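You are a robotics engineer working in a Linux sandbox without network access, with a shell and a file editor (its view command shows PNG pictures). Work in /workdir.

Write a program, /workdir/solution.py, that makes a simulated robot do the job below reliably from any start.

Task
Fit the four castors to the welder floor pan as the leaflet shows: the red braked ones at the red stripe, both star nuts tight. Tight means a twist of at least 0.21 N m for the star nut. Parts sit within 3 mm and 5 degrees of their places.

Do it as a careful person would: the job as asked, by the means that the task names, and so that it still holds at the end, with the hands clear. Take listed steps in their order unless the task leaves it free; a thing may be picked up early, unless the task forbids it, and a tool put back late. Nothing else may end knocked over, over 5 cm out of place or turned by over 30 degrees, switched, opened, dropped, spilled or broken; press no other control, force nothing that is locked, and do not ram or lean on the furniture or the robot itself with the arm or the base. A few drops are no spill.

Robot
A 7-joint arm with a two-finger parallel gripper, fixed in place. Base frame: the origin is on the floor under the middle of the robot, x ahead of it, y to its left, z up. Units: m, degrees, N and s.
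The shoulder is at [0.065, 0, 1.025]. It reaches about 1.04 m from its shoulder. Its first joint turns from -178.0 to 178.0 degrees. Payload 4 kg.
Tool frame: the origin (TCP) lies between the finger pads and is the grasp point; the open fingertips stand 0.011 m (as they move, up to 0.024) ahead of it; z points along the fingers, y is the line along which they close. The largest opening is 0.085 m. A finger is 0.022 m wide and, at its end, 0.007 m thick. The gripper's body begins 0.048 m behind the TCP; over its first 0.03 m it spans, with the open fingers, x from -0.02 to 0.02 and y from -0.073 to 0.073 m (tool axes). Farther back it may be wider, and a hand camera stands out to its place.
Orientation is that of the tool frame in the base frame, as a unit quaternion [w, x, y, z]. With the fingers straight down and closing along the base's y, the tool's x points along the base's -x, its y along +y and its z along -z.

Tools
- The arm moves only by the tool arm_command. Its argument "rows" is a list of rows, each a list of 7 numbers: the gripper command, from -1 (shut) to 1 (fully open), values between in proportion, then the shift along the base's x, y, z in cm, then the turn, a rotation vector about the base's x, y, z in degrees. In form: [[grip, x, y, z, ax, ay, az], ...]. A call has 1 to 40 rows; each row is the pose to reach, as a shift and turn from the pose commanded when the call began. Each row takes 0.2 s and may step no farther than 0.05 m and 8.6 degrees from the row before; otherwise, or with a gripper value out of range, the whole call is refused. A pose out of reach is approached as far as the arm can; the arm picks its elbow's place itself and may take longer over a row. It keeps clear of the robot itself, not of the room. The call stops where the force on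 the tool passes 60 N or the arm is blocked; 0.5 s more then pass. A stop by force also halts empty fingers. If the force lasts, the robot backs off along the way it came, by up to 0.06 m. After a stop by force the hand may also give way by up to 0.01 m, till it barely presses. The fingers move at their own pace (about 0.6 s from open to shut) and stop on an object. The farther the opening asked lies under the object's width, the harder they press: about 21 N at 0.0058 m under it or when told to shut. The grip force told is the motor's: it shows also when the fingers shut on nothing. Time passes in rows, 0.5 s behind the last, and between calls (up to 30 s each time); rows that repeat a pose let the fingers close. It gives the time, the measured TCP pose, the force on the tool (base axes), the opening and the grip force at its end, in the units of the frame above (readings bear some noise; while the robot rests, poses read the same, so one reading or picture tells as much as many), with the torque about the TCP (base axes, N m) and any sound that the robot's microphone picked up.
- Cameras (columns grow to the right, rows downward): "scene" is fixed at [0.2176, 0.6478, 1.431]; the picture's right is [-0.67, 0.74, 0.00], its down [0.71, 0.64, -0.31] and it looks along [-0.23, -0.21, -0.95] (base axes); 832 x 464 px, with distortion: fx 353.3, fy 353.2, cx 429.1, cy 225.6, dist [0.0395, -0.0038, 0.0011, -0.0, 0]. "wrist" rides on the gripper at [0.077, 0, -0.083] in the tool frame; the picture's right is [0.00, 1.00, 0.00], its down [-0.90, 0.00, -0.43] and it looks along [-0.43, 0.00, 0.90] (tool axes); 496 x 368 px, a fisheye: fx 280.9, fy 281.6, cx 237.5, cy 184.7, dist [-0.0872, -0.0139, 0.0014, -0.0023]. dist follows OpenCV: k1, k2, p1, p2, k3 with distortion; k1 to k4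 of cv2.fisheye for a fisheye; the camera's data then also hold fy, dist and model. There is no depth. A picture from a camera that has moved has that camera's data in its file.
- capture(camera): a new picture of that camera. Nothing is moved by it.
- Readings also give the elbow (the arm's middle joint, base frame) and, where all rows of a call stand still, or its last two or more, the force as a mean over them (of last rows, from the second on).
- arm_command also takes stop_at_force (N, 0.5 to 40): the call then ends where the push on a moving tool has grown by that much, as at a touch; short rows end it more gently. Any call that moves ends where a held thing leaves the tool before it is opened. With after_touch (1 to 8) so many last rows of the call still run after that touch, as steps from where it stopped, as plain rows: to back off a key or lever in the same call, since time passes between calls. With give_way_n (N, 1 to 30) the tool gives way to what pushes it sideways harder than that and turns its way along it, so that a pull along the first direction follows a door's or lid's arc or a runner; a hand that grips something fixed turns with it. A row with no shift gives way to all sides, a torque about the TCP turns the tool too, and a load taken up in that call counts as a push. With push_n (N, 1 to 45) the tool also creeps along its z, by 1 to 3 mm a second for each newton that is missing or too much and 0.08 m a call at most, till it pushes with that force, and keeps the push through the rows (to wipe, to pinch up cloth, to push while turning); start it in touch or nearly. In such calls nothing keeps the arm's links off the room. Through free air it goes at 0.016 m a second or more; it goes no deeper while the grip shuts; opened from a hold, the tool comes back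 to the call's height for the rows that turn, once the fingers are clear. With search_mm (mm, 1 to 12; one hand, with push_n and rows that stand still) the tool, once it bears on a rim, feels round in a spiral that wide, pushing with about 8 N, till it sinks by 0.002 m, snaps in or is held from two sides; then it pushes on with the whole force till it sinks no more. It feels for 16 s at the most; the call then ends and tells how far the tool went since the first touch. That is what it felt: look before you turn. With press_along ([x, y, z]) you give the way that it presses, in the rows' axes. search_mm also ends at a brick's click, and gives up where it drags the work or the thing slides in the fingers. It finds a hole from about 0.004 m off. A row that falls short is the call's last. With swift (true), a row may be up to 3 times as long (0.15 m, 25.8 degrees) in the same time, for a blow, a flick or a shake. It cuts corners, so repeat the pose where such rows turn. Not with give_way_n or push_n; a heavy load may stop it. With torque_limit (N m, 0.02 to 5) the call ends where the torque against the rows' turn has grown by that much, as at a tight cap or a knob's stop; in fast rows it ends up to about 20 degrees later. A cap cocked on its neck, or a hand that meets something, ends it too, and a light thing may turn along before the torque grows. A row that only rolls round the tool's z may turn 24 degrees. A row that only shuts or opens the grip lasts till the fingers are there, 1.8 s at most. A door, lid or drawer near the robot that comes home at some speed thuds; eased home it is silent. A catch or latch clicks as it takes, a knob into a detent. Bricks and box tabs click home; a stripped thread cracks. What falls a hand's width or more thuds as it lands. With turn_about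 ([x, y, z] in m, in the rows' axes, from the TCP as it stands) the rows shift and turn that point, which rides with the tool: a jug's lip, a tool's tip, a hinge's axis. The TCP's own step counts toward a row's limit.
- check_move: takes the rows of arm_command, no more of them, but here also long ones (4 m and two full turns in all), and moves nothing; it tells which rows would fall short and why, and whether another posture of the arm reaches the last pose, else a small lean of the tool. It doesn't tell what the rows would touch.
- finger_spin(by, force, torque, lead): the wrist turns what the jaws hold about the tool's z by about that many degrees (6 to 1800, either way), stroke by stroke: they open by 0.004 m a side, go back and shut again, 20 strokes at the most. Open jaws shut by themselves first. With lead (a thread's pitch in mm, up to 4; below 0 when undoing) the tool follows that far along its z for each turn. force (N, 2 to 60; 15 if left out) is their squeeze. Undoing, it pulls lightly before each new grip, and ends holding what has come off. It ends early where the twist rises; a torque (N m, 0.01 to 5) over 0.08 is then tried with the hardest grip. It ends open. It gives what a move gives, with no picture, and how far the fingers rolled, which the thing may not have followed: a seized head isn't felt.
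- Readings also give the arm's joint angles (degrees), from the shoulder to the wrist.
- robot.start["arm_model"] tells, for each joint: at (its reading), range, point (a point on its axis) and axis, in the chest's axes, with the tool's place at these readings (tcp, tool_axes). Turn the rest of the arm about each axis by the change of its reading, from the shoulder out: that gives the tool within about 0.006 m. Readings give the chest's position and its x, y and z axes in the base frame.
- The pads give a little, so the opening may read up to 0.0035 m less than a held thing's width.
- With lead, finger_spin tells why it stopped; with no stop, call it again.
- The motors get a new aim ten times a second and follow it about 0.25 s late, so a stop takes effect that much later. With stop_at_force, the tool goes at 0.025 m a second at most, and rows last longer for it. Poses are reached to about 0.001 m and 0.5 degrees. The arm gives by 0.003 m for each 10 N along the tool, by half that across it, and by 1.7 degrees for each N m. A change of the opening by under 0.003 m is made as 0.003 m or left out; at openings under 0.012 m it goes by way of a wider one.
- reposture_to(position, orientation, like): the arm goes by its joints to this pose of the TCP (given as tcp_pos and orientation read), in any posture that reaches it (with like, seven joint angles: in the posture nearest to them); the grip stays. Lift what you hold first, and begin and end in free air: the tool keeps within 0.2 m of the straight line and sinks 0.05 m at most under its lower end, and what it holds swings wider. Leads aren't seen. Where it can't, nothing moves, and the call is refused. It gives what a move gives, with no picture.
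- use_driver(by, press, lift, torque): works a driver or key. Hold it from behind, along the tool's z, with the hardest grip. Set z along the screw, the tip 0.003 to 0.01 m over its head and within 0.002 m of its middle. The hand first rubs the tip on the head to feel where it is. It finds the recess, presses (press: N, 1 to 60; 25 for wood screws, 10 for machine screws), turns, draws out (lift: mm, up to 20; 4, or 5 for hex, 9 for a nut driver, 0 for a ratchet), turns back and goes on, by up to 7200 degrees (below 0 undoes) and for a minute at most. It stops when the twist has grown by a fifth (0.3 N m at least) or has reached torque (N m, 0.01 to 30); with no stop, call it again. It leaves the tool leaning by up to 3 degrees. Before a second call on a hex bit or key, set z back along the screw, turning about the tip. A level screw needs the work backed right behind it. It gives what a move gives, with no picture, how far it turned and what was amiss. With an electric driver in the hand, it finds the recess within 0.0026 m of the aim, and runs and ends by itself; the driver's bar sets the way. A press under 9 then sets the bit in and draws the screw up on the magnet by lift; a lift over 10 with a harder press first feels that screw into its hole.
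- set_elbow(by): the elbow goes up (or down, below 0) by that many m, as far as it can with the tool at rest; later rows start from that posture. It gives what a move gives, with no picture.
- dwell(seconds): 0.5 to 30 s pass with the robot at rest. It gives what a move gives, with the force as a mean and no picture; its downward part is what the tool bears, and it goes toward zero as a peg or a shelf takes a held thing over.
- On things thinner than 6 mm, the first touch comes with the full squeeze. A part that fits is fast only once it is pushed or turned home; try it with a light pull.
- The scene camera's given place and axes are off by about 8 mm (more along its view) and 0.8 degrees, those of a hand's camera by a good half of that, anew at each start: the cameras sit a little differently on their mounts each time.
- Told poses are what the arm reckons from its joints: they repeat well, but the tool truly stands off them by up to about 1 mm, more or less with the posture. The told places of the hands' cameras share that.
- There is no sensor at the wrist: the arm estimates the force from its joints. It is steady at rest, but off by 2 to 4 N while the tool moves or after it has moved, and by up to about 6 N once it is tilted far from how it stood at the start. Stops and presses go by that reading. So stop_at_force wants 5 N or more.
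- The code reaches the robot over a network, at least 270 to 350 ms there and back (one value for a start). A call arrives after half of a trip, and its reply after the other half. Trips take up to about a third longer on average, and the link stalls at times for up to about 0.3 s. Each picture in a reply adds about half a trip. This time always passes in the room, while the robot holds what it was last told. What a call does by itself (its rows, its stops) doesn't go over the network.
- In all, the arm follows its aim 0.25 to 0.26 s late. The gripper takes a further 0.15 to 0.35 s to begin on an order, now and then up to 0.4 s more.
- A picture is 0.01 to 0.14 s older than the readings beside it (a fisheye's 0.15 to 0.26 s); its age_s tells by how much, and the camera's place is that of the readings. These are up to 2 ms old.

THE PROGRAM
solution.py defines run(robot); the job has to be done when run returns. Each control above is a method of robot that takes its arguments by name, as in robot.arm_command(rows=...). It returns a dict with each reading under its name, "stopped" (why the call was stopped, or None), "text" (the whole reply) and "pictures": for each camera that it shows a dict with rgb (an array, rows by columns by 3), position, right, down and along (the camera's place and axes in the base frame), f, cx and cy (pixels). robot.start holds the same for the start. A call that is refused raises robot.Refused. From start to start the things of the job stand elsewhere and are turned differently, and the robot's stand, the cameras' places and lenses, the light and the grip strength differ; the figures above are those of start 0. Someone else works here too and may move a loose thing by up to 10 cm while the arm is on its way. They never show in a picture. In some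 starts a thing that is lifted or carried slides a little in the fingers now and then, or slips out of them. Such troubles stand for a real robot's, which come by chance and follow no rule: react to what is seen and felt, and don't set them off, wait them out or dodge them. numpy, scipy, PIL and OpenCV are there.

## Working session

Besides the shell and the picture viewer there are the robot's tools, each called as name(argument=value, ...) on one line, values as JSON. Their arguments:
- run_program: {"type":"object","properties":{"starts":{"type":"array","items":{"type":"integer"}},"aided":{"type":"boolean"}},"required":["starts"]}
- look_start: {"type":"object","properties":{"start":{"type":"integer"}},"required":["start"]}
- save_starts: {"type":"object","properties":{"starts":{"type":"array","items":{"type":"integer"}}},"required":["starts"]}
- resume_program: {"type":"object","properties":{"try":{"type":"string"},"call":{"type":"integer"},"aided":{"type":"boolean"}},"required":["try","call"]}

Start 0 reads:
time_s: 0.0
tcp_pos: [0.0021, 0.4604, 1.0424]
orientation: [0.0, 0.0, 1.0, 0.001]
ft_force: [0.0, 0.0, 0.0]
ft_torque: [0.0, 0.0, 0.0]
opening: 0.0851
grip_force: 0.1
joint angles: [94.2, 21.9, -4.2, 79.9, 1.7, 78.2, 81.5]
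elbow: [0.0539, 0.1559, 1.4149]
chest position: [-0.0001, 0.0001, 1.0249]
chest axes: [[1.0, 0.0, 0.0], [0.0, 1.0, 0.0], [0.0, 0.0, 1.0]]
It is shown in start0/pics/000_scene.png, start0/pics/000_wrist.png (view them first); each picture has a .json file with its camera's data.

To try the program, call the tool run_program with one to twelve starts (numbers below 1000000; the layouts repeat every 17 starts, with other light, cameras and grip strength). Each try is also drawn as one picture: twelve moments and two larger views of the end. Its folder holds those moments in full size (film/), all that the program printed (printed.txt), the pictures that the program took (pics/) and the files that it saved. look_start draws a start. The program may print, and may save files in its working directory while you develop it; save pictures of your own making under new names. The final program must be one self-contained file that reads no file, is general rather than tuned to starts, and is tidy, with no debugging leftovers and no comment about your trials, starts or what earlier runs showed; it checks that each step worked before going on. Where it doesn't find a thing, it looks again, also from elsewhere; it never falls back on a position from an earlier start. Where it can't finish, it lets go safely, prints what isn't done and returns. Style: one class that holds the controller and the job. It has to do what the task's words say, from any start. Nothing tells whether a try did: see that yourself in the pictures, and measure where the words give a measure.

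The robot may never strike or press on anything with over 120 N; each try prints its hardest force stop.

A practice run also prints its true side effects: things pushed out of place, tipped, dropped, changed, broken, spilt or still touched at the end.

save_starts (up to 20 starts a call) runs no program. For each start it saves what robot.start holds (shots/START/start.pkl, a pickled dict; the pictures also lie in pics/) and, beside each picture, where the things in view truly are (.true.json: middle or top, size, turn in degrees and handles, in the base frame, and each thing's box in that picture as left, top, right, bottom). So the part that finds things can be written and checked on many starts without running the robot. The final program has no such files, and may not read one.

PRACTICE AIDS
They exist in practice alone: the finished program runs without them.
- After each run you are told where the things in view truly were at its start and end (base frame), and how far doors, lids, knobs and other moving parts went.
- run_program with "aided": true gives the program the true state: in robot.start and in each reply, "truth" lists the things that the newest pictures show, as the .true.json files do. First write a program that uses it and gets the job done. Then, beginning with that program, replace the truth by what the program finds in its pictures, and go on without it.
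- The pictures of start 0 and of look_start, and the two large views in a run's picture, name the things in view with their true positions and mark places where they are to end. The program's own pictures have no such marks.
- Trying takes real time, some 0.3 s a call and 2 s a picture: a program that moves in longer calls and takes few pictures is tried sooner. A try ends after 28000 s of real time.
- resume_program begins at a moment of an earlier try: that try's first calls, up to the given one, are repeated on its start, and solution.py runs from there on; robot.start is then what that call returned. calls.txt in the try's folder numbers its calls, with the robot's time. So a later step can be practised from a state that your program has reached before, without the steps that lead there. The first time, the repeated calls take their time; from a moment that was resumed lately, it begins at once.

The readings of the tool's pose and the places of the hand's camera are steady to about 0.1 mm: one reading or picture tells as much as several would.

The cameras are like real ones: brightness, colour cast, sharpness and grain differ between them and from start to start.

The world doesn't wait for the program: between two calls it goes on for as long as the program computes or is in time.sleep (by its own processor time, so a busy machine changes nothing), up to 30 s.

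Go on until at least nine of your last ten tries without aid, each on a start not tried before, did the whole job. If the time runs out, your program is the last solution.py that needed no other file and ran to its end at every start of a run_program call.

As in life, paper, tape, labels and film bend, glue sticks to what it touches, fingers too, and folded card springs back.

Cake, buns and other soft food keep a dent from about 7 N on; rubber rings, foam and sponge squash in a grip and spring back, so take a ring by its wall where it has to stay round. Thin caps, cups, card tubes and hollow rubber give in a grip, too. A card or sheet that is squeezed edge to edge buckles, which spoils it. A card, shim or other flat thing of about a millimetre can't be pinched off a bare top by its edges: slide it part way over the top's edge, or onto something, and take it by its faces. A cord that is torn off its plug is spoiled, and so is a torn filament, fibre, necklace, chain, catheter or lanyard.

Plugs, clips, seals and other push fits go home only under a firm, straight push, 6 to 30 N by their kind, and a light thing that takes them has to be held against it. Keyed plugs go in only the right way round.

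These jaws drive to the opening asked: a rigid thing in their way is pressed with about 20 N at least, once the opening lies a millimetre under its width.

```bash
cd /workdir; ls -laR . | head -50; cat start0/pics/*.json; nproc; free -g; python3 -c "import cv2, scipy, numpy; print(cv2.__version__, scipy.__version__, numpy.__version__)"
```

```text
.:
total 16
drwxr-xr-x  4 agent agent 4096 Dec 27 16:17 .
drwxr-xr-x 22 root  root  4096 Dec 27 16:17 ..
drwxr-xr-x  2 agent agent 4096 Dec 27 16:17 pics
drwxr-xr-x  3 agent agent 4096 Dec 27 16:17 start0

./pics:
total 8
drwxr-xr-x 2 agent agent 4096 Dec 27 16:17 .
drwxr-xr-x 4 agent agent 4096 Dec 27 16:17 ..

./start0:
total 12
drwxr-xr-x 3 agent agent 4096 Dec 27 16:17 .
drwxr-xr-x 4 agent agent 4096 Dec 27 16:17 ..
drwxr-xr-x 2 agent agent 4096 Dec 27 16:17 pics

./start0/pics:
total 860
drwxr-xr-x 2 agent agent   4096 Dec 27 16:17 .
drwxr-xr-x 3 agent agent   4096 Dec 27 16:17 ..
-rw-r--r-- 1 agent agent    273 Jan  1  1970 000_scene.json
-rw-r--r-- 1 agent agent 584563 Jan  1  1970 000_scene.png
-rw-r--r-- 1 agent agent    273 Jan  1  1970 000_wrist.json
-rw-r--r-- 1 agent agent 275748 Jan  1  1970 000_wrist.png
{"position": [0.2176, 0.6478, 1.431], "right": [-0.6699, 0.7425, 0.0], "down": [0.7061, 0.6371, -0.3089], "along": [-0.2294, -0.2069, -0.9511], "f": 353.3, "cx": 429.1, "cy": 225.6, "fy": 353.2, "dist": [0.0395, -0.0038, 0.0011, -0.0, 0], "model": "radial", "age_s": 0.029}{"position": [-0.0736, 0.4601, 1.1252], "right": [0.002, 1.0, 0.0001], "down": [0.9017, -0.0019, 0.4324], "along": [0.4324, -0.0007, -0.9017], "f": 280.9, "cx": 237.5, "cy": 184.7, "fy": 281.6, "dist": [-0.0872, -0.0139, 0.0014, -0.0023], "model": "fisheye", "age_s": 0.19}2
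               total        used        free      shared  buff/cache   available
Mem:               3           0           3           0           0           3
Swap:              0           0           0
4.12.0 1.16.1 2.3.5
```

View /workdir/start0/pics/000_scene.png

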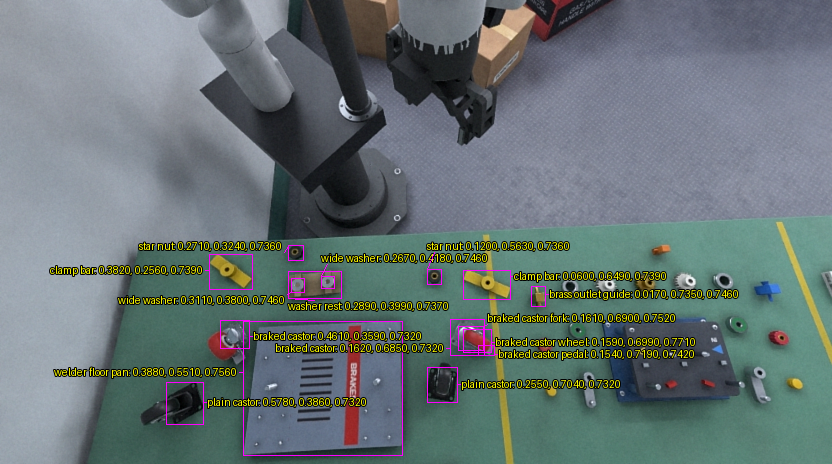

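View /workdir/start0/pics/000_wrist.png

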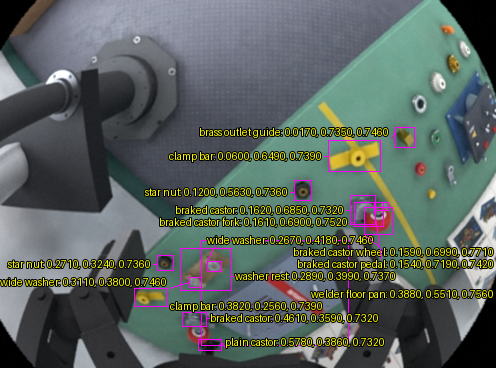

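save_starts(starts=[0,1,2,3,4,5,6,7,8,9,10,11,12,13,14,15,16])

```text
shots/0: start.pkl, pics/000_scene.true.json, pics/000_wrist.true.json
shots/1: start.pkl, pics/000_scene.true.json, pics/000_wrist.true.json
shots/2: start.pkl, pics/000_scene.true.json, pics/000_wrist.true.json
shots/3: start.pkl, pics/000_scene.true.json, pics/000_wrist.true.json
shots/4: start.pkl, pics/000_scene.true.json, pics/000_wrist.true.json
shots/5: start.pkl, pics/000_scene.true.json, pics/000_wrist.true.json
shots/6: start.pkl, pics/000_scene.true.json, pics/000_wrist.true.json
shots/7: start.pkl, pics/000_scene.true.json, pics/000_wrist.true.json
shots/8: start.pkl, pics/000_scene.true.json, pics/000_wrist.true.json
shots/9: start.pkl, pics/000_scene.true.json, pics/000_wrist.true.json
shots/10: start.pkl, pics/000_scene.true.json, pics/000_wrist.true.json
shots/11: start.pkl, pics/000_scene.true.json, pics/000_wrist.true.json
shots/12: start.pkl, pics/000_scene.true.json, pics/000_wrist.true.json
shots/13: start.pkl, pics/000_scene.true.json, pics/000_wrist.true.json
shots/14: start.pkl, pics/000_scene.true.json, pics/000_wrist.true.json
shots/15: start.pkl, pics/000_scene.true.json, pics/000_wrist.true.json
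shots/16: start.pkl, pics/000_scene.true.json, pics/000_wrist.true.json
```

look_start(start=1)

```text
time_s: 0.0
tcp_pos: [0.3849, 0.1901, 1.0775]
orientation: [0.0, 0.0, 1.0, 0.0]
ft_force: [0.0, 0.0, 0.0]
ft_torque: [0.0, 0.0, 0.0]
opening: 0.0852
grip_force: 0.0
joint angles: [-2.4, 12.7, -40.8, 89.6, 8.4, 80.8, 140.9]
elbow: [0.1481, -0.0111, 1.436]
chest position: [0.0002, 0.0, 1.0248]
chest axes: [[1.0, 0.0, 0.0], [0.0, 1.0, 0.0], [0.0, 0.0, 1.0]]
pictures: runs/002_start1/pics/000_scene.png, runs/002_start1/pics/000_wrist.png
```

```bash
cd /workdir; ls -R shots/0 runs; cat shots/0/pics/000_scene.true.json; echo; python3 -c "
import pickle
d=pickle.load(open('shots/0/start.pkl','rb'))
for k,v in d.items():
    if k=='pictures':
        for c,p in v.items(): print(c,{kk:(vv if kk!='rgb' else vv.shape) for kk,vv in p.items()})
    else: print(k,v)
"
```

```text
runs:
002_start1

runs/002_start1:
pics

runs/002_start1/pics:
000_scene.json
000_scene.png
000_wrist.json
000_wrist.png

shots/0:
pics
start.pkl

shots/0/pics:
000_scene.json
000_scene.png
000_scene.true.json
000_wrist.json
000_wrist.png
000_wrist.true.json
{"time_s": 0.0, "things": [{"name": "welder floor pan", "centre": [0.388, 0.551, 0.756], "size": [0.26, 0.2, 0.053], "yaw": -45.0, "tilt": 0, "foot_top_z": [0.73, 0.783], "box": [243, 321, 402, 455]}, {"name": "braked castor", "centre": [0.461, 0.359, 0.732], "size": [0.05, 0.05, 0.005], "yaw": 81.0, "tilt": 0, "foot_top_z": [0.73, 0.735], "box": [220, 320, 249, 348]}, {"name": "braked castor", "centre": [0.162, 0.685, 0.732], "size": [0.05, 0.05, 0.005], "yaw": 103.0, "tilt": 0, "foot_top_z": [0.73, 0.735], "box": [450, 319, 484, 355]}, {"name": "clamp bar", "centre": [0.06, 0.649, 0.739], "size": [0.026, 0.091, 0.017], "yaw": 19.0, "tilt": 0, "foot_top_z":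 [0.73, 0.747], "box": [463, 270, 510, 299]}, {"name": "wide washer", "centre": [0.267, 0.418, 0.746], "size": [0.024, 0.023, 0.002], "yaw": -42.0, "tilt": 0, "foot_top_z": [0.745, 0.747], "box": [321, 276, 334, 288]}, {"name": "plain castor", "centre": [0.255, 0.704, 0.732], "size": [0.05, 0.05, 0.005], "yaw": -146.0, "tilt": 0, "foot_top_z": [0.73, 0.735], "box": [427, 367, 457, 402]}, {"name": "plain castor", "centre": [0.578, 0.386, 0.732], "size": [0.05, 0.05, 0.005], "yaw": -19.0, "tilt": 0, "foot_top_z": [0.73, 0.735], "box": [166, 382, 203, 424]}, {"name": "clamp bar", "centre": [0.382, 0.256, 0.739], "size": [0.026, 0.091, 0.017], "yaw": -171.0, "tilt": 0, "foot_top_z": [0.73, 0.747], "box": [209, 254, 252, 289]}, {"name": "wide washer", "centre": [0.311, 0.38, 0.746], "size": [0.024, 0.023, 0.002], "yaw": -42.0, "tilt": 0, "foot_top_z": [0.745, 0.747], "box": [291, 278, 304, 292]}, {"name": "star nut", "centre": [0.12, 0.563, 0.736], "size": [0.028, 0.028, 0.013], "yaw": 61.0, "tilt": 0, "foot_top_z": [0.73, 0.743], "box": [427, 269, 441, 284]}, {"name": "star nut", "centre": [0.271, 0.324, 0.736], "size": [0.028, 0.028, 0.013], "yaw": -121.0, "tilt": 0, "foot_top_z": [0.73, 0.743], "box": [288, 245, 303, 260]}, {"name": "braked castor wheel", "centre": [0.159, 0.699, 0.771], "moves": "turns", "axis": [-0.97, -0.22, 0.0], "pivot": [0.159, 0.699, 0.771], "now": -0.0, "shut_open": [0.0, 360.0], "box": [463, 329, 491, 352]}, {"name": "braked castor fork", "centre": [0.161, 0.69, 0.752], "moves": "turns", "axis": [0.0, 0.0, 1.0], "pivot": [0.162, 0.685, 0.738], "now": 0.0, "shut_open": [0.0, 360.0], "box": [458, 326, 483, 350]}, {"name": "brass outlet guide", "centre": [0.017, 0.735, 0.746], "size": [0.037, 0.016, 0.032], "yaw": 45.0, "tilt": 0, "foot_top_z": [0.73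, 0.762], "box": [531, 286, 545, 306]}, {"name": "braked castor pedal", "centre": [0.154, 0.719, 0.742], "moves": "turns", "axis": [0.97, 0.22, 0.0], "pivot": [0.157, 0.706, 0.743], "now": -0.0, "shut_open": [0.0, 24.0], "box": [478, 345, 494, 355]}, {"name": "washer rest", "centre": [0.289, 0.399, 0.737], "size": [0.1, 0.044, 0.015], "yaw": -42.0, "tilt": 0, "foot_top_z": [0.73, 0.745], "box": [288, 271, 341, 298]}]}
stopped None
text time_s: 0.0
tcp_pos: [0.0021, 0.4604, 1.0424]
orientation: [0.0, 0.0, 1.0, 0.001]
ft_force: [0.0, 0.0, 0.0]
ft_torque: [0.0, 0.0, 0.0]
opening: 0.0851
grip_force: 0.1
joint angles: [94.2, 21.9, -4.2, 79.9, 1.7, 78.2, 81.5]
elbow: [0.0539, 0.1559, 1.4149]
chest position: [-0.0001, 0.0001, 1.0249]
chest axes: [[1.0, 0.0, 0.0], [0.0, 1.0, 0.0], [0.0, 0.0, 1.0]]
time_s 0.0
tcp_pos [0.0021, 0.4604, 1.0424]
orientation [0.0, 0.0, 1.0, 0.001]
ft_force [0.0, 0.0, 0.0]
ft_torque [0.0, 0.0, 0.0]
opening 0.0851
grip_force 0.1
joint angles [94.2, 21.9, -4.2, 79.9, 1.7, 78.2, 81.5]
elbow [0.0539, 0.1559, 1.4149]
chest position [-0.0001, 0.0001, 1.0249]
chest axes [[1.0, 0.0, 0.0], [0.0, 1.0, 0.0], [0.0, 0.0, 1.0]]
scene {'position': array([0.2176, 0.6478, 1.431 ]), 'right': array([-0.6699,  0.7425,  0.    ]), 'down': array([ 0.7061,  0.6371, -0.3089]), 'along': array([-0.2294, -0.2069, -0.9511]), 'f': 353.3, 'cx': 429.1, 'cy': 225.6, 'fy': 353.2, 'dist': array([ 0.0395, -0.0038,  0.0011, -0.    ,  0.    ]), 'model': 'radial', 'age_s': 0.029, 'rgb': (464, 832, 3)}
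wrist {'position': array([-0.0736,  0.4601,  1.1252]), 'right': array([2.e-03, 1.e+00, 1.e-04]), 'down': array([ 0.9017, -0.0019,  0.4324]), 'along': array([ 4.324e-01, -7.000e-04, -9.017e-01]), 'f': 280.9, 'cx': 237.5, 'cy': 184.7, 'fy': 281.6, 'dist': array([-0.0872, -0.0139,  0.0014, -0.0023]), 'model': 'fisheye', 'age_s': 0.19, 'rgb': (368, 496, 3)}
arm_model {'at': [94.18, 21.88, -4.24, 79.86, 1.65, 78.24, 81.53], 'range': [[-175.0, 175.0], [-126.0, 126.0], [-175.0, 175.0], [2.0, 145.0], [-175.0, 175.0], [-117.0, 117.0], [-175.0, 175.0]], 'point': [[0.06, 0.0, -0.1284], [0.0654, 0.0004, 0.0], [0.066, 0.079, 0.1952], [0.054, 0.1563, 0.3906], [0.0177, 0.3573, 0.3486], [0.0023, 0.4599, 0.3271], [0.0022, 0.4601, 0.1597]], 'axis': [[0.0, 0.0, 1.0], [-0.9973, -0.0729, 0.0], [0.0272, -0.3717, -0.928], [-0.9896, -0.1412, 0.0276], [0.1438, -0.9687, 0.2026], [-0.9891, -0.147, -0.0006], [-0.0004, -0.0014, 1.0]], 'slides': [False, False, False, False, False, False, False], 'tcp': [0.0022, 0.4603, 0.0176], 'tool_axes': [[-1.0, 0.0003, -0.0004], [0.0003, 1.0, 0.0014], [0.0004, 0.0014, -1.0]]}
```

View /workdir/runs/002_start1/pics/000_scene.png

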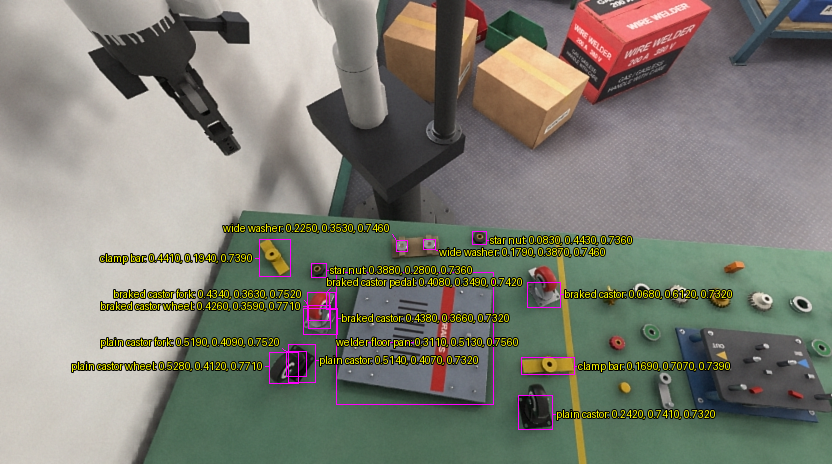

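View /workdir/runs/002_start1/pics/000_wrist.png

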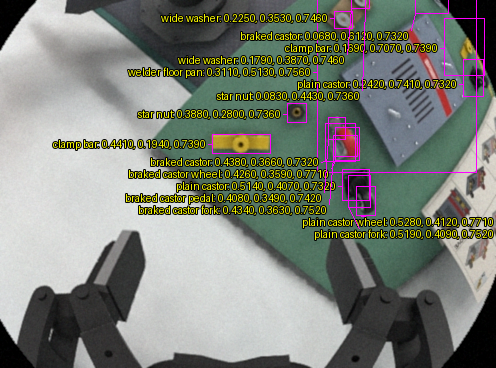

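```bash
cd /workdir; mkdir -p tmp; cat > /workdir/tmp/mont.py <<'E'
import cv2,numpy as np,pickle
ims=[];ws=[]
for s in range(17):
    d=pickle.load(open(f'shots/{s}/start.pkl','rb'))
    ims.append(d['pictures']['scene']['rgb'][:,:,::-1]); ws.append(d['pictures']['wrist']['rgb'][:,:,::-1])
    print(s,d['tcp_pos'],d['orientation'],d['joint angles'],d['pictures']['scene']['position'],d['pictures']['scene']['along'],d['pictures']['scene']['f'],d['pictures']['wrist']['f'], d['pictures']['scene']['rgb'].shape, d['pictures']['wrist']['rgb'].shape)
def grid(l,c):
    l=list(l)
    while len(l)%c: l.append(np.zeros_like(l[0]))
    return np.vstack([np.hstack(l[i:i+c]) for i in range(0,len(l),c)])
cv2.imwrite('tmp/s_a.png',grid(ims[:6],2));cv2.imwrite('tmp/s_b.png',grid(ims[6:12],2));cv2.imwrite('tmp/s_c.png',grid(ims[12:],2))
cv2.imwrite('tmp/w_a.png',grid(ws[:16],4))
cv2.imwrite('tmp/z0.png',cv2.resize(ims[0][230:464,120:560],None,fx=3.5,fy=3.5,interpolation=cv2.INTER_CUBIC))
E
python3 tmp/mont.py
```

```text
0 [0.0021, 0.4604, 1.0424] [0.0, 0.0, 1.0, 0.001] [94.2, 21.9, -4.2, 79.9, 1.7, 78.2, 81.5] [0.2176 0.6478 1.431 ] [-0.2294 -0.2069 -0.9511] 353.3 280.9 (464, 832, 3) (368, 496, 3)
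1 [0.3849, 0.1901, 1.0775] [0.0, 0.0, 1.0, 0.0] [-2.4, 12.7, -40.8, 89.6, 8.4, 80.8, 140.9] [0.3967 0.6462 1.4318] [-0.3078 -0.3614 -0.8801] 363.6 280.9 (464, 832, 3) (368, 496, 3)
2 [0.2369, 0.3942, 1.0405] [0.0, 0.0, 1.0, 0.0] [64.8, 17.6, -1.1, 86.4, 0.3, 76.0, 114.0] [0.0526 0.6513 1.4309] [ 0.2546  0.1311 -0.9581] 310.8 280.9 (464, 832, 3) (368, 496, 3)
3 [0.0764, 0.4534, 1.038] [0.0, 0.0, 1.0, 0.001] [87.0, 20.5, -1.0, 82.6, 0.3, 76.8, 91.9] [0.4006 0.6494 1.4306] [ 0.0544 -0.0543 -0.997 ] 253.7 280.9 (464, 832, 3) (368, 496, 3)
4 [0.4317, 0.1761, 0.9997] [0.0, 0.0, 1.0, 0.0] [-1.4, 20.6, -36.6, 94.6, 13.0, 69.1, 142.0] [0.4022 0.6484 1.4309] [ 0.2143 -0.1549 -0.9644] 315.2 280.9 (464, 832, 3) (368, 496, 3)
5 [0.3003, 0.4011, 1.0312] [0.0, 0.001, 1.0, 0.001] [55.6, 22.7, -4.9, 80.7, 1.9, 76.6, 119.3] [0.0557 0.5044 1.2733] [ 0.5473  0.4122 -0.7284] 249.9 280.9 (464, 832, 3) (368, 496, 3)
6 [0.0257, 0.4591, 1.0072] [0.0, 0.0, 1.0, 0.0] [93.2, 22.6, -1.4, 85.3, 0.5, 72.1, 85.5] [0.2228 0.6472 1.4313] [ 0.2666 -0.2592 -0.9283] 354.2 280.9 (464, 832, 3) (368, 496, 3)
7 [0.4816, 0.2516, 1.0206] [0.0, 0.0, 1.0, 0.0] [15.0, 28.5, -26.0, 76.5, 12.4, 77.7, 139.1] [0.3989 0.4981 1.4307] [-0.1058 -0.1825 -0.9775] 339.5 280.9 (464, 832, 3) (368, 496, 3)
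8 [0.1891, 0.4187, 1.0439] [0.0, 0.0, 1.0, -0.001] [73.5, 18.3, 1.1, 84.8, -0.3, 77.0, 107.6] [0.2175 0.65   1.4308] [-0.2347 -0.0078 -0.972 ] 249.9 280.9 (464, 832, 3) (368, 496, 3)
9 [-0.0442, 0.4577, 1.0329] [0.0, 0.0, 1.0, 0.0] [94.0, 23.6, -13.3, 79.8, 5.4, 77.2, 72.6] [0.3983 0.6454 1.4318] [-0.1623 -0.44   -0.8832] 265.6 280.9 (464, 832, 3) (368, 496, 3)
10 [0.4252, 0.1815, 1.0613] [-0.001, 0.001, 1.0, 0.0] [-7.5, 19.6, -47.2, 86.6, 14.4, 80.2, 139.4] [0.0564 0.6496 1.4327] [ 0.604  -0.0393 -0.796 ] 334.5 280.9 (464, 832, 3) (368, 496, 3)
11 [-0.0162, 0.3762, 1.0636] [0.0, 0.001, 1.0, 0.0] [90.5, 11.1, -13.3, 91.2, 2.6, 78.0, 75.9] [0.3968 0.4969 1.4314] [-0.3009 -0.2913 -0.9081] 284.5 280.9 (464, 832, 3) (368, 496, 3)
12 [0.4865, 0.2421, 1.0138] [0.001, 0.0, 1.0, 0.0] [10.2, 29.8, -32.1, 77.4, 15.8, 77.1, 137.6] [0.221  0.4966 1.4311] [ 0.0924 -0.3171 -0.9439] 361.9 280.9 (464, 832, 3) (368, 496, 3)
13 [0.1682, 0.4278, 1.0654] [0.001, 0.0, 1.0, 0.0] [71.5, 18.3, -6.0, 80.8, 2.0, 80.9, 102.5] [0.2193 0.6421 1.2685] [-0.0464 -0.532  -0.8455] 249.9 280.9 (464, 832, 3) (368, 496, 3)
14 [-0.0166, 0.4595, 0.9918] [0.0, 0.0, 1.0, 0.0] [93.9, 24.3, -8.0, 86.0, 3.5, 69.9, 77.5] [0.2164 0.6464 1.2718] [-0.3475 -0.343  -0.8727] 289.5 280.9 (464, 832, 3) (368, 496, 3)
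15 [0.1692, 0.4285, 1.0109] [0.001, -0.001, 1.0, 0.001] [74.0, 20.0, -2.3, 88.6, 0.9, 71.3, 103.7] [0.4005 0.4986 1.4306] [ 0.0474 -0.1326 -0.99  ] 309.6 280.9 (464, 832, 3) (368, 496, 3)
16 [0.2273, 0.4058, 1.0509] [0.0, 0.0, 1.0, 0.0] [67.0, 18.2, -0.5, 83.6, 0.1, 78.3, 112.5] [0.4011 0.6471 1.431 ] [ 0.1028 -0.2807 -0.9543] 333.9 280.9 (464, 832, 3) (368, 496, 3)
```

View /workdir/tmp/z0.png

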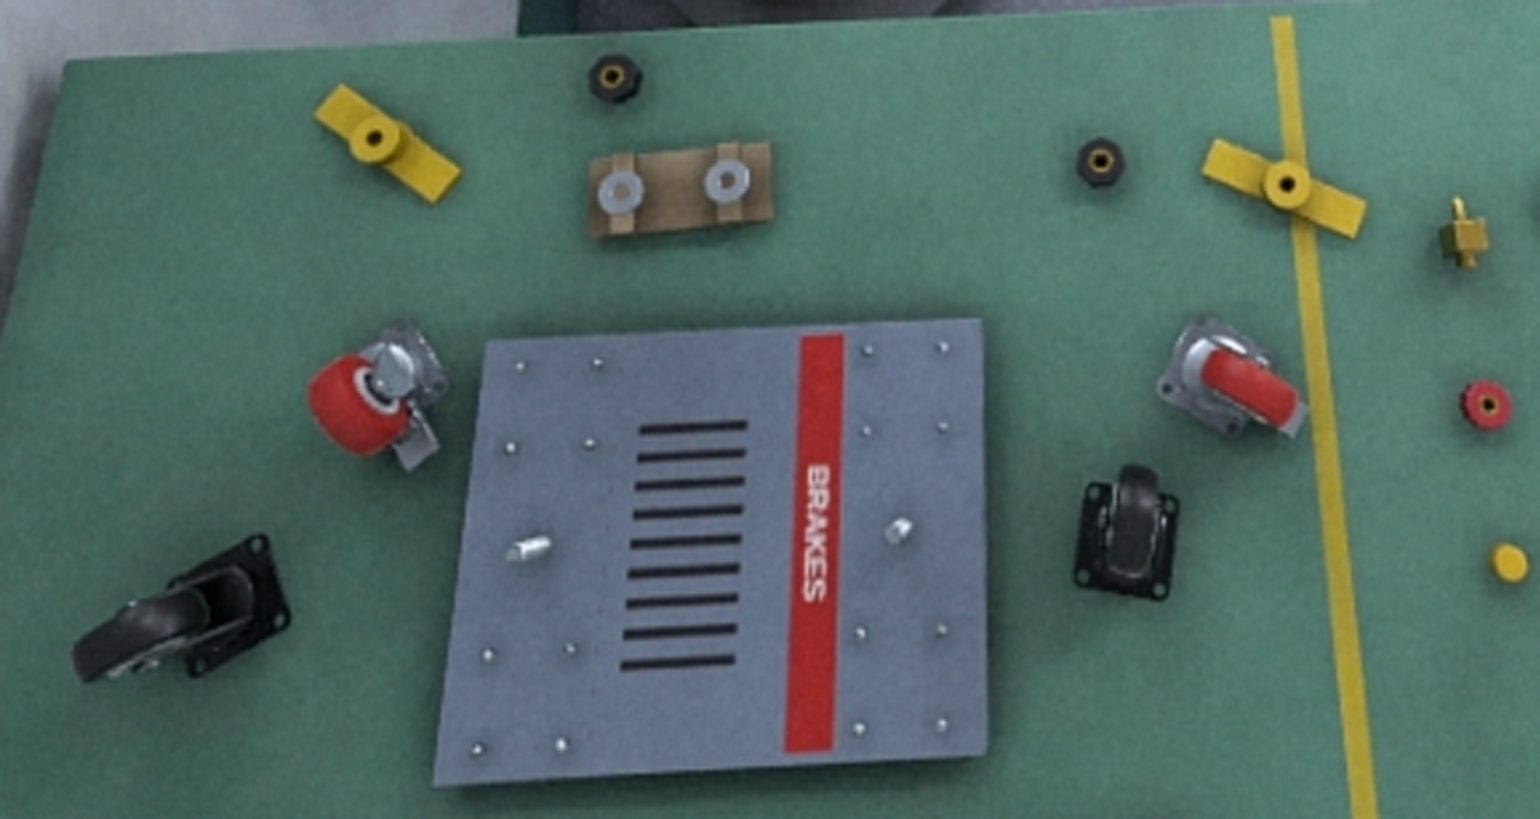

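View /workdir/tmp/s_a.png

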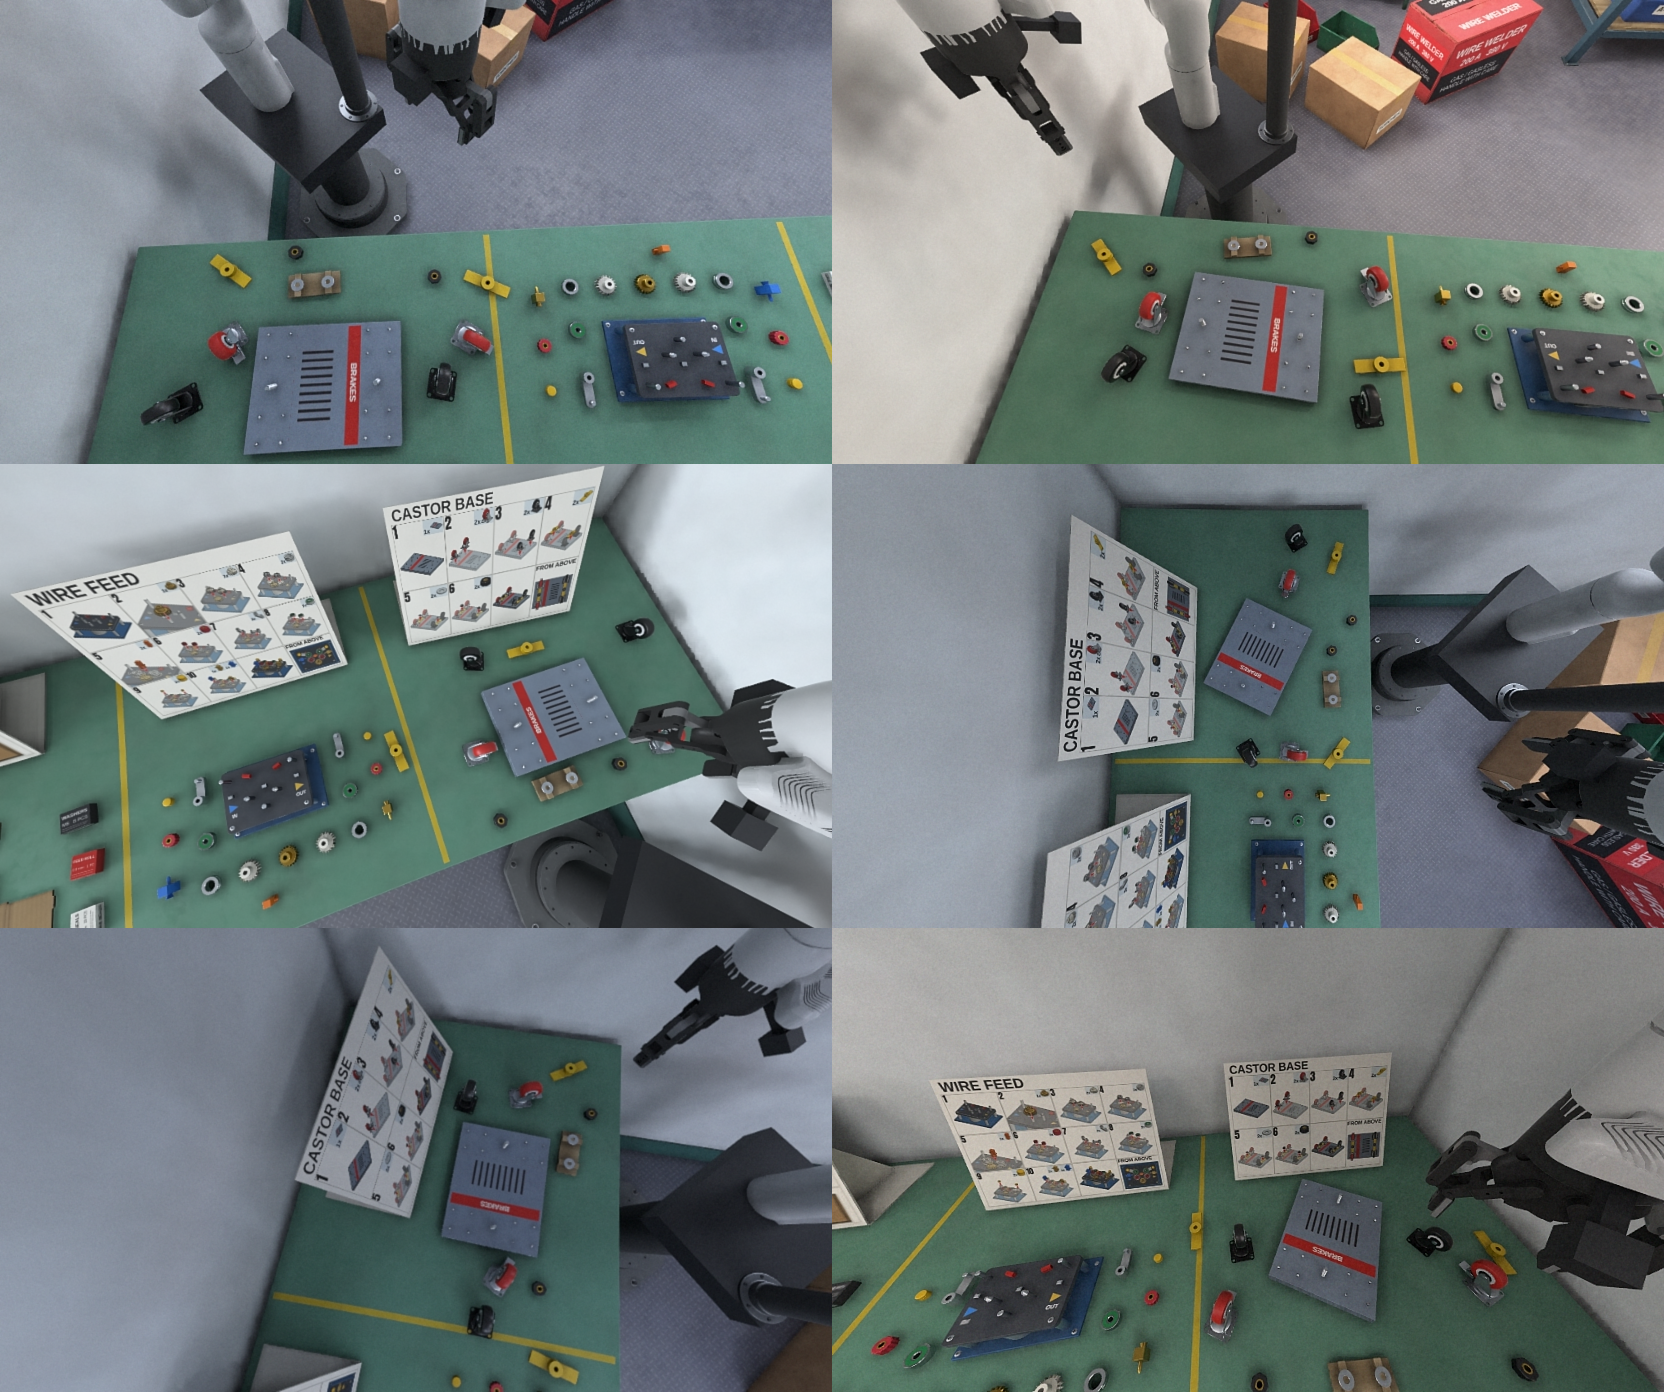

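View /workdir/tmp/s_b.png

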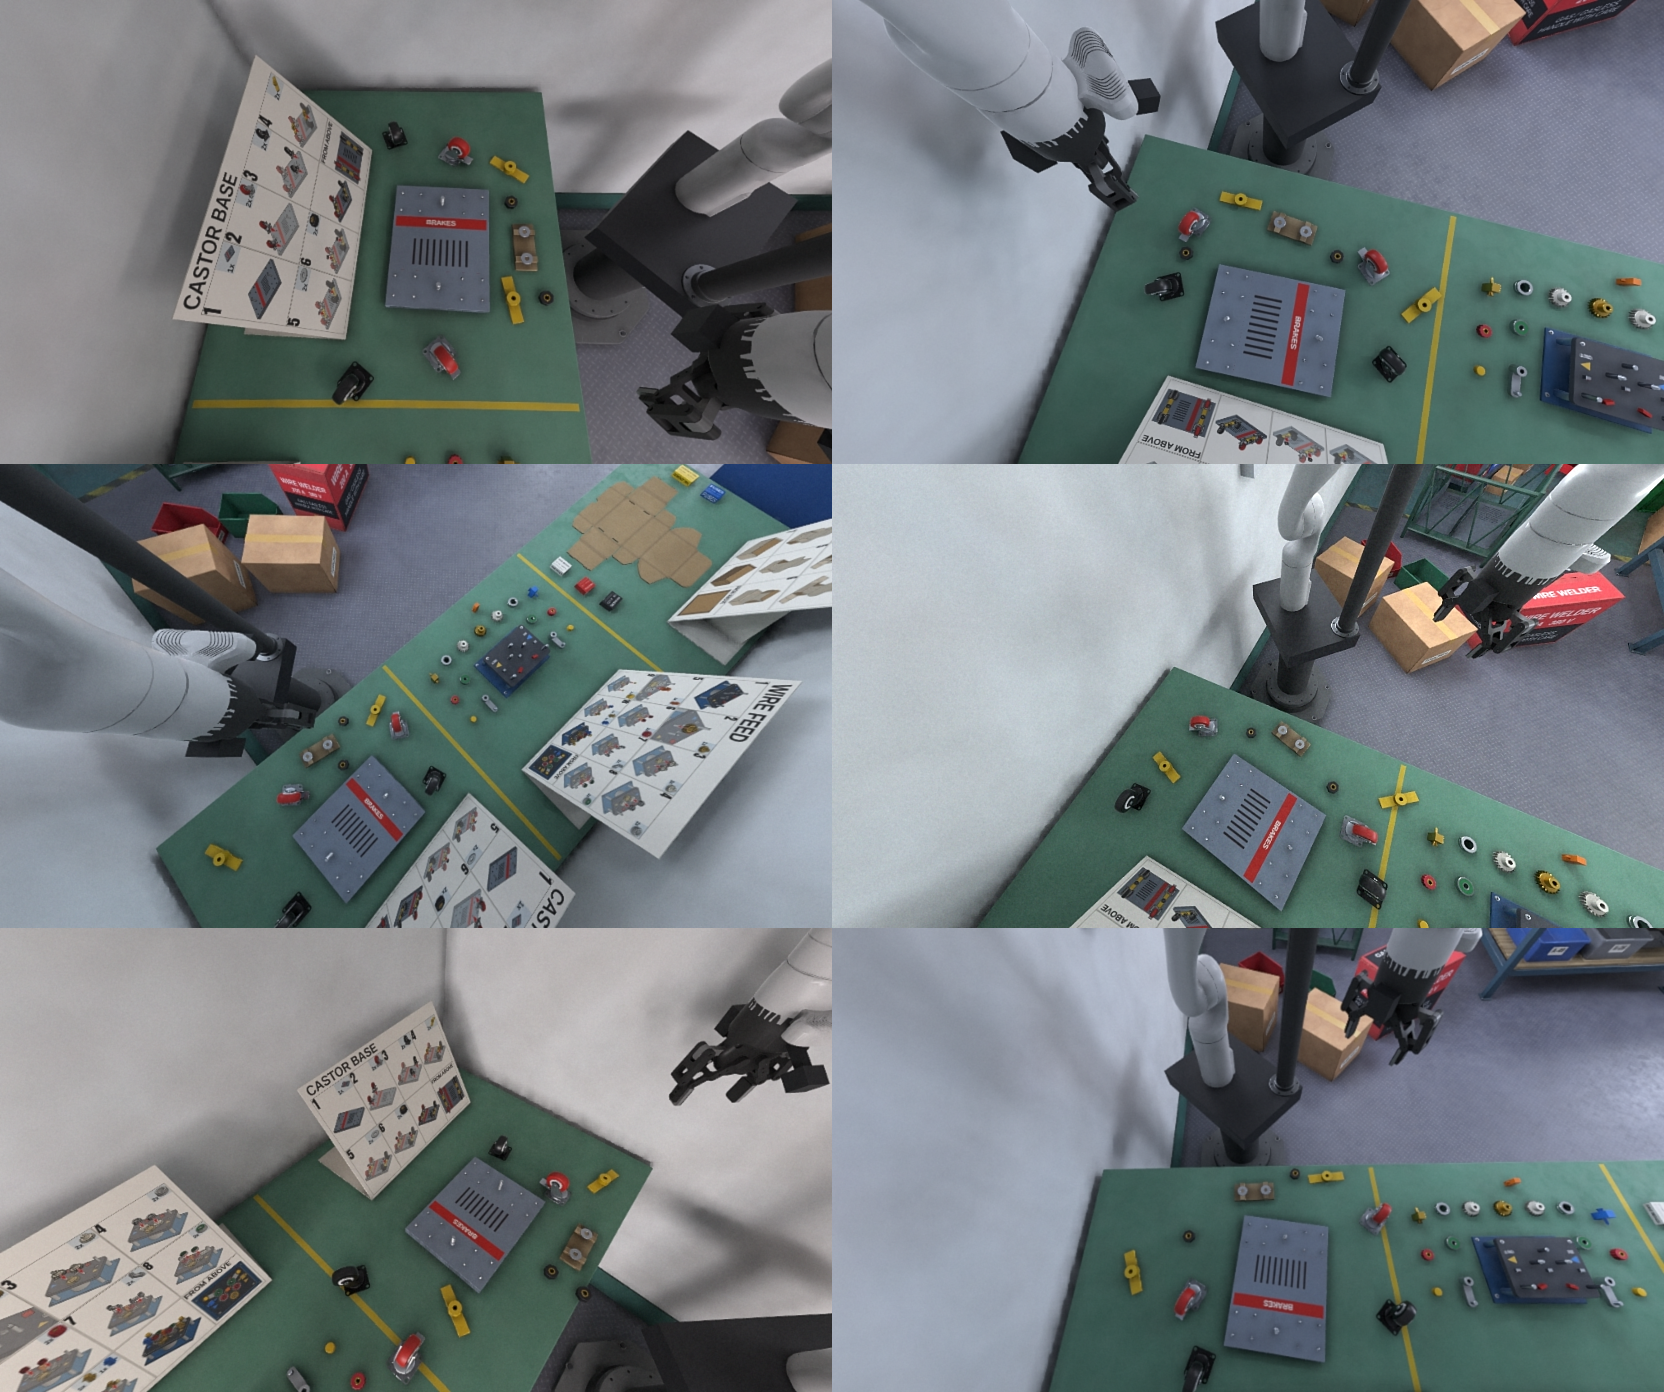

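View /workdir/tmp/s_c.png

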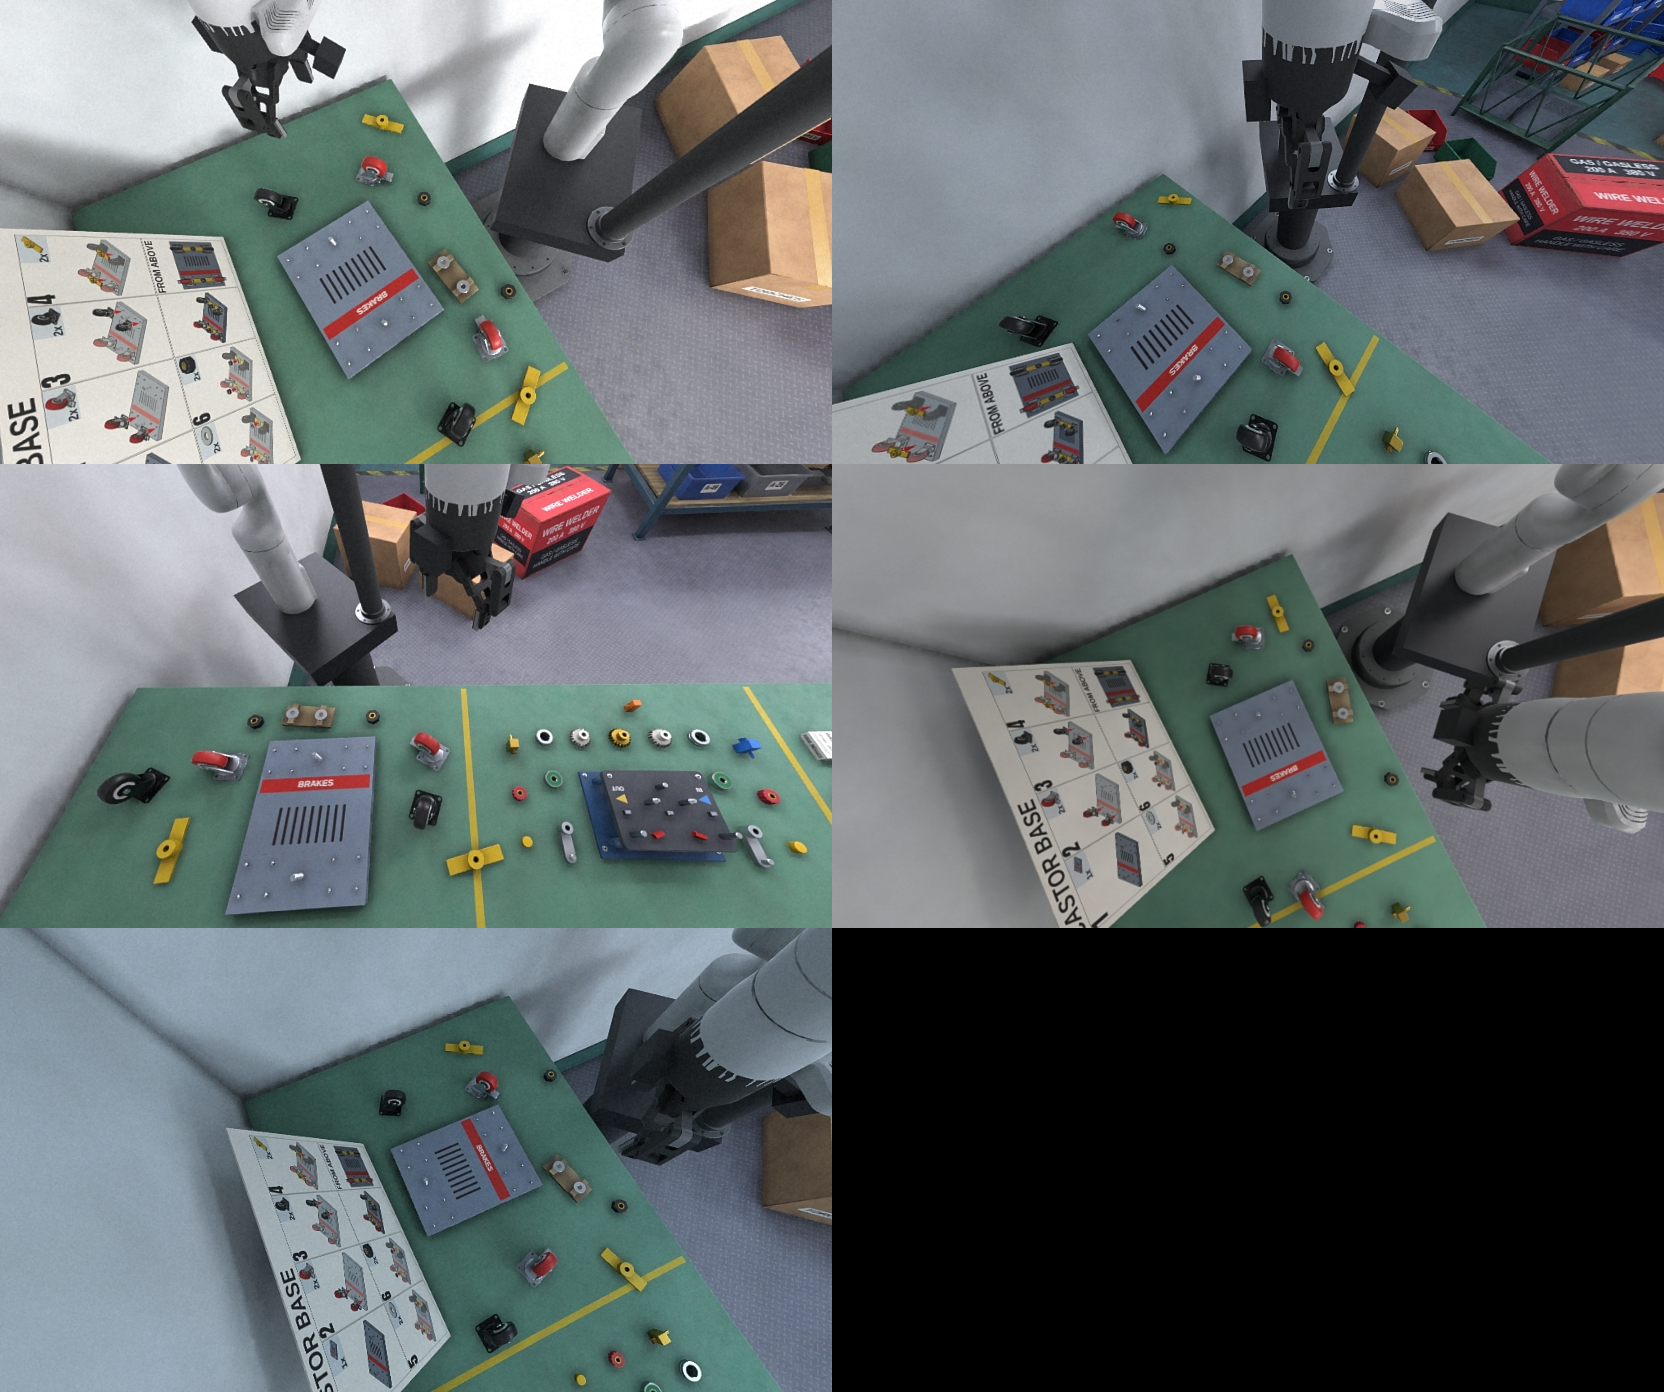

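```bash
cd /workdir; cat > tmp/lay.py <<'E'
import json,numpy as np,cv2
names={}
img=np.full((900,1500,3),255,np.uint8)
for s in range(17):
    T={}
    for c in ('scene','wrist'):
        for t in json.load(open(f'shots/{s}/pics/000_{c}.true.json'))['things']:
            T[(t['name'],tuple(t['centre']))]=t
    print(s,end=': ')
    for (n,c),t in sorted(T.items()):
        names.setdefault(n,[]).append(t)
        if n in('welder floor pan',) : print(n,c,t.get('yaw'),t.get('size'),end='; ')
    print()
for n,l in names.items():
    c=np.array([t['centre'] for t in l]); print(n,len(l),c.min(0),c.max(0),{tuple(t.get('size',[])) for t in l}, 'r',np.hypot(c[:,0]-.065,c[:,1]).min().round(3),np.hypot(c[:,0]-.065,c[:,1]).max().round(3))
E
python3 tmp/lay.py
```

```text
0: welder floor pan (0.388, 0.551, 0.756) -45.0 [0.26, 0.2, 0.053]; 
1: welder floor pan (0.311, 0.513, 0.756) -49.0 [0.26, 0.2, 0.053]; 
2: welder floor pan (0.326, 0.466, 0.756) -44.0 [0.26, 0.2, 0.053]; 
3: welder floor pan (0.5, 0.562, 0.756) -71.0 [0.26, 0.2, 0.053]; 
4: welder floor pan (0.409, 0.453, 0.756) -47.0 [0.26, 0.2, 0.053]; 
5: welder floor pan (0.357, 0.544, 0.756) 15.0 [0.26, 0.2, 0.053]; 
6: welder floor pan (0.364, 0.478, 0.756) 132.0 [0.26, 0.2, 0.053]; 
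7: welder floor pan (0.402, 0.552, 0.756) -41.0 [0.26, 0.2, 0.053]; 
8: welder floor pan (0.404, 0.496, 0.756) -41.0 [0.26, 0.2, 0.053]; 
9: welder floor pan (0.415, 0.612, 0.756) -53.0 [0.26, 0.2, 0.053]; 
10: welder floor pan (0.4, 0.513, 0.756) -45.0 [0.26, 0.2, 0.053]; 
11: welder floor pan (0.353, 0.523, 0.756) -144.0 [0.26, 0.2, 0.053]; 
12: welder floor pan (0.379, 0.41, 0.756) -39.0 [0.26, 0.2, 0.053]; 
13: welder floor pan (0.399, 0.557, 0.756) -48.0 [0.26, 0.2, 0.053]; 
14: welder floor pan (0.318, 0.459, 0.756) 47.0 [0.26, 0.2, 0.053]; 
15: welder floor pan (0.354, 0.534, 0.756) -46.0 [0.26, 0.2, 0.053]; 
16: welder floor pan (0.404, 0.449, 0.756) 43.0 [0.26, 0.2, 0.053]; 
braked castor 34 [0.068 0.185 0.732] [0.59  0.771 0.732] {(0.05, 0.05, 0.005)} r 0.387 0.784
braked castor fork 16 [0.094 0.185 0.752] [0.543 0.69  0.752] {()} r 0.412 0.706
braked castor pedal 14 [0.064 0.186 0.742] [0.528 0.719 0.742] {()} r 0.386 0.724
braked castor wheel 21 [0.085 0.185 0.771] [0.538 0.777 0.771] {()} r 0.401 0.788
brass outlet guide 6 [-0.019  0.629  0.746] [0.123 0.77  0.746] {(0.037, 0.016, 0.032)} r 0.635 0.77
clamp bar 34 [0.042 0.062 0.739] [0.587 0.8   0.739] {(0.026, 0.091, 0.017)} r 0.392 0.809
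plain castor 34 [0.145 0.203 0.732] [0.669 0.814 0.732] {(0.05, 0.05, 0.005)} r 0.478 0.845
star nut 34 [0.067 0.167 0.736] [0.482 0.606 0.736] {(0.028, 0.028, 0.013)} r 0.277 0.624
washer rest 13 [0.175 0.27  0.737] [0.375 0.483 0.737] {(0.1, 0.044, 0.015)} r 0.383 0.536
welder floor pan 17 [0.311 0.41  0.756] [0.5   0.612 0.756] {(0.26, 0.2, 0.053)} r 0.516 0.711
wide washer 34 [0.156 0.248 0.746] [0.393 0.502 0.746] {(0.024, 0.023, 0.002)} r 0.325 0.545
plain castor fork 4 [0.473 0.307 0.752] [0.587 0.409 0.752] {()} r 0.553 0.612
plain castor wheel 9 [0.188 0.308 0.771] [0.618 0.711 0.771] {()} r 0.545 0.734
```

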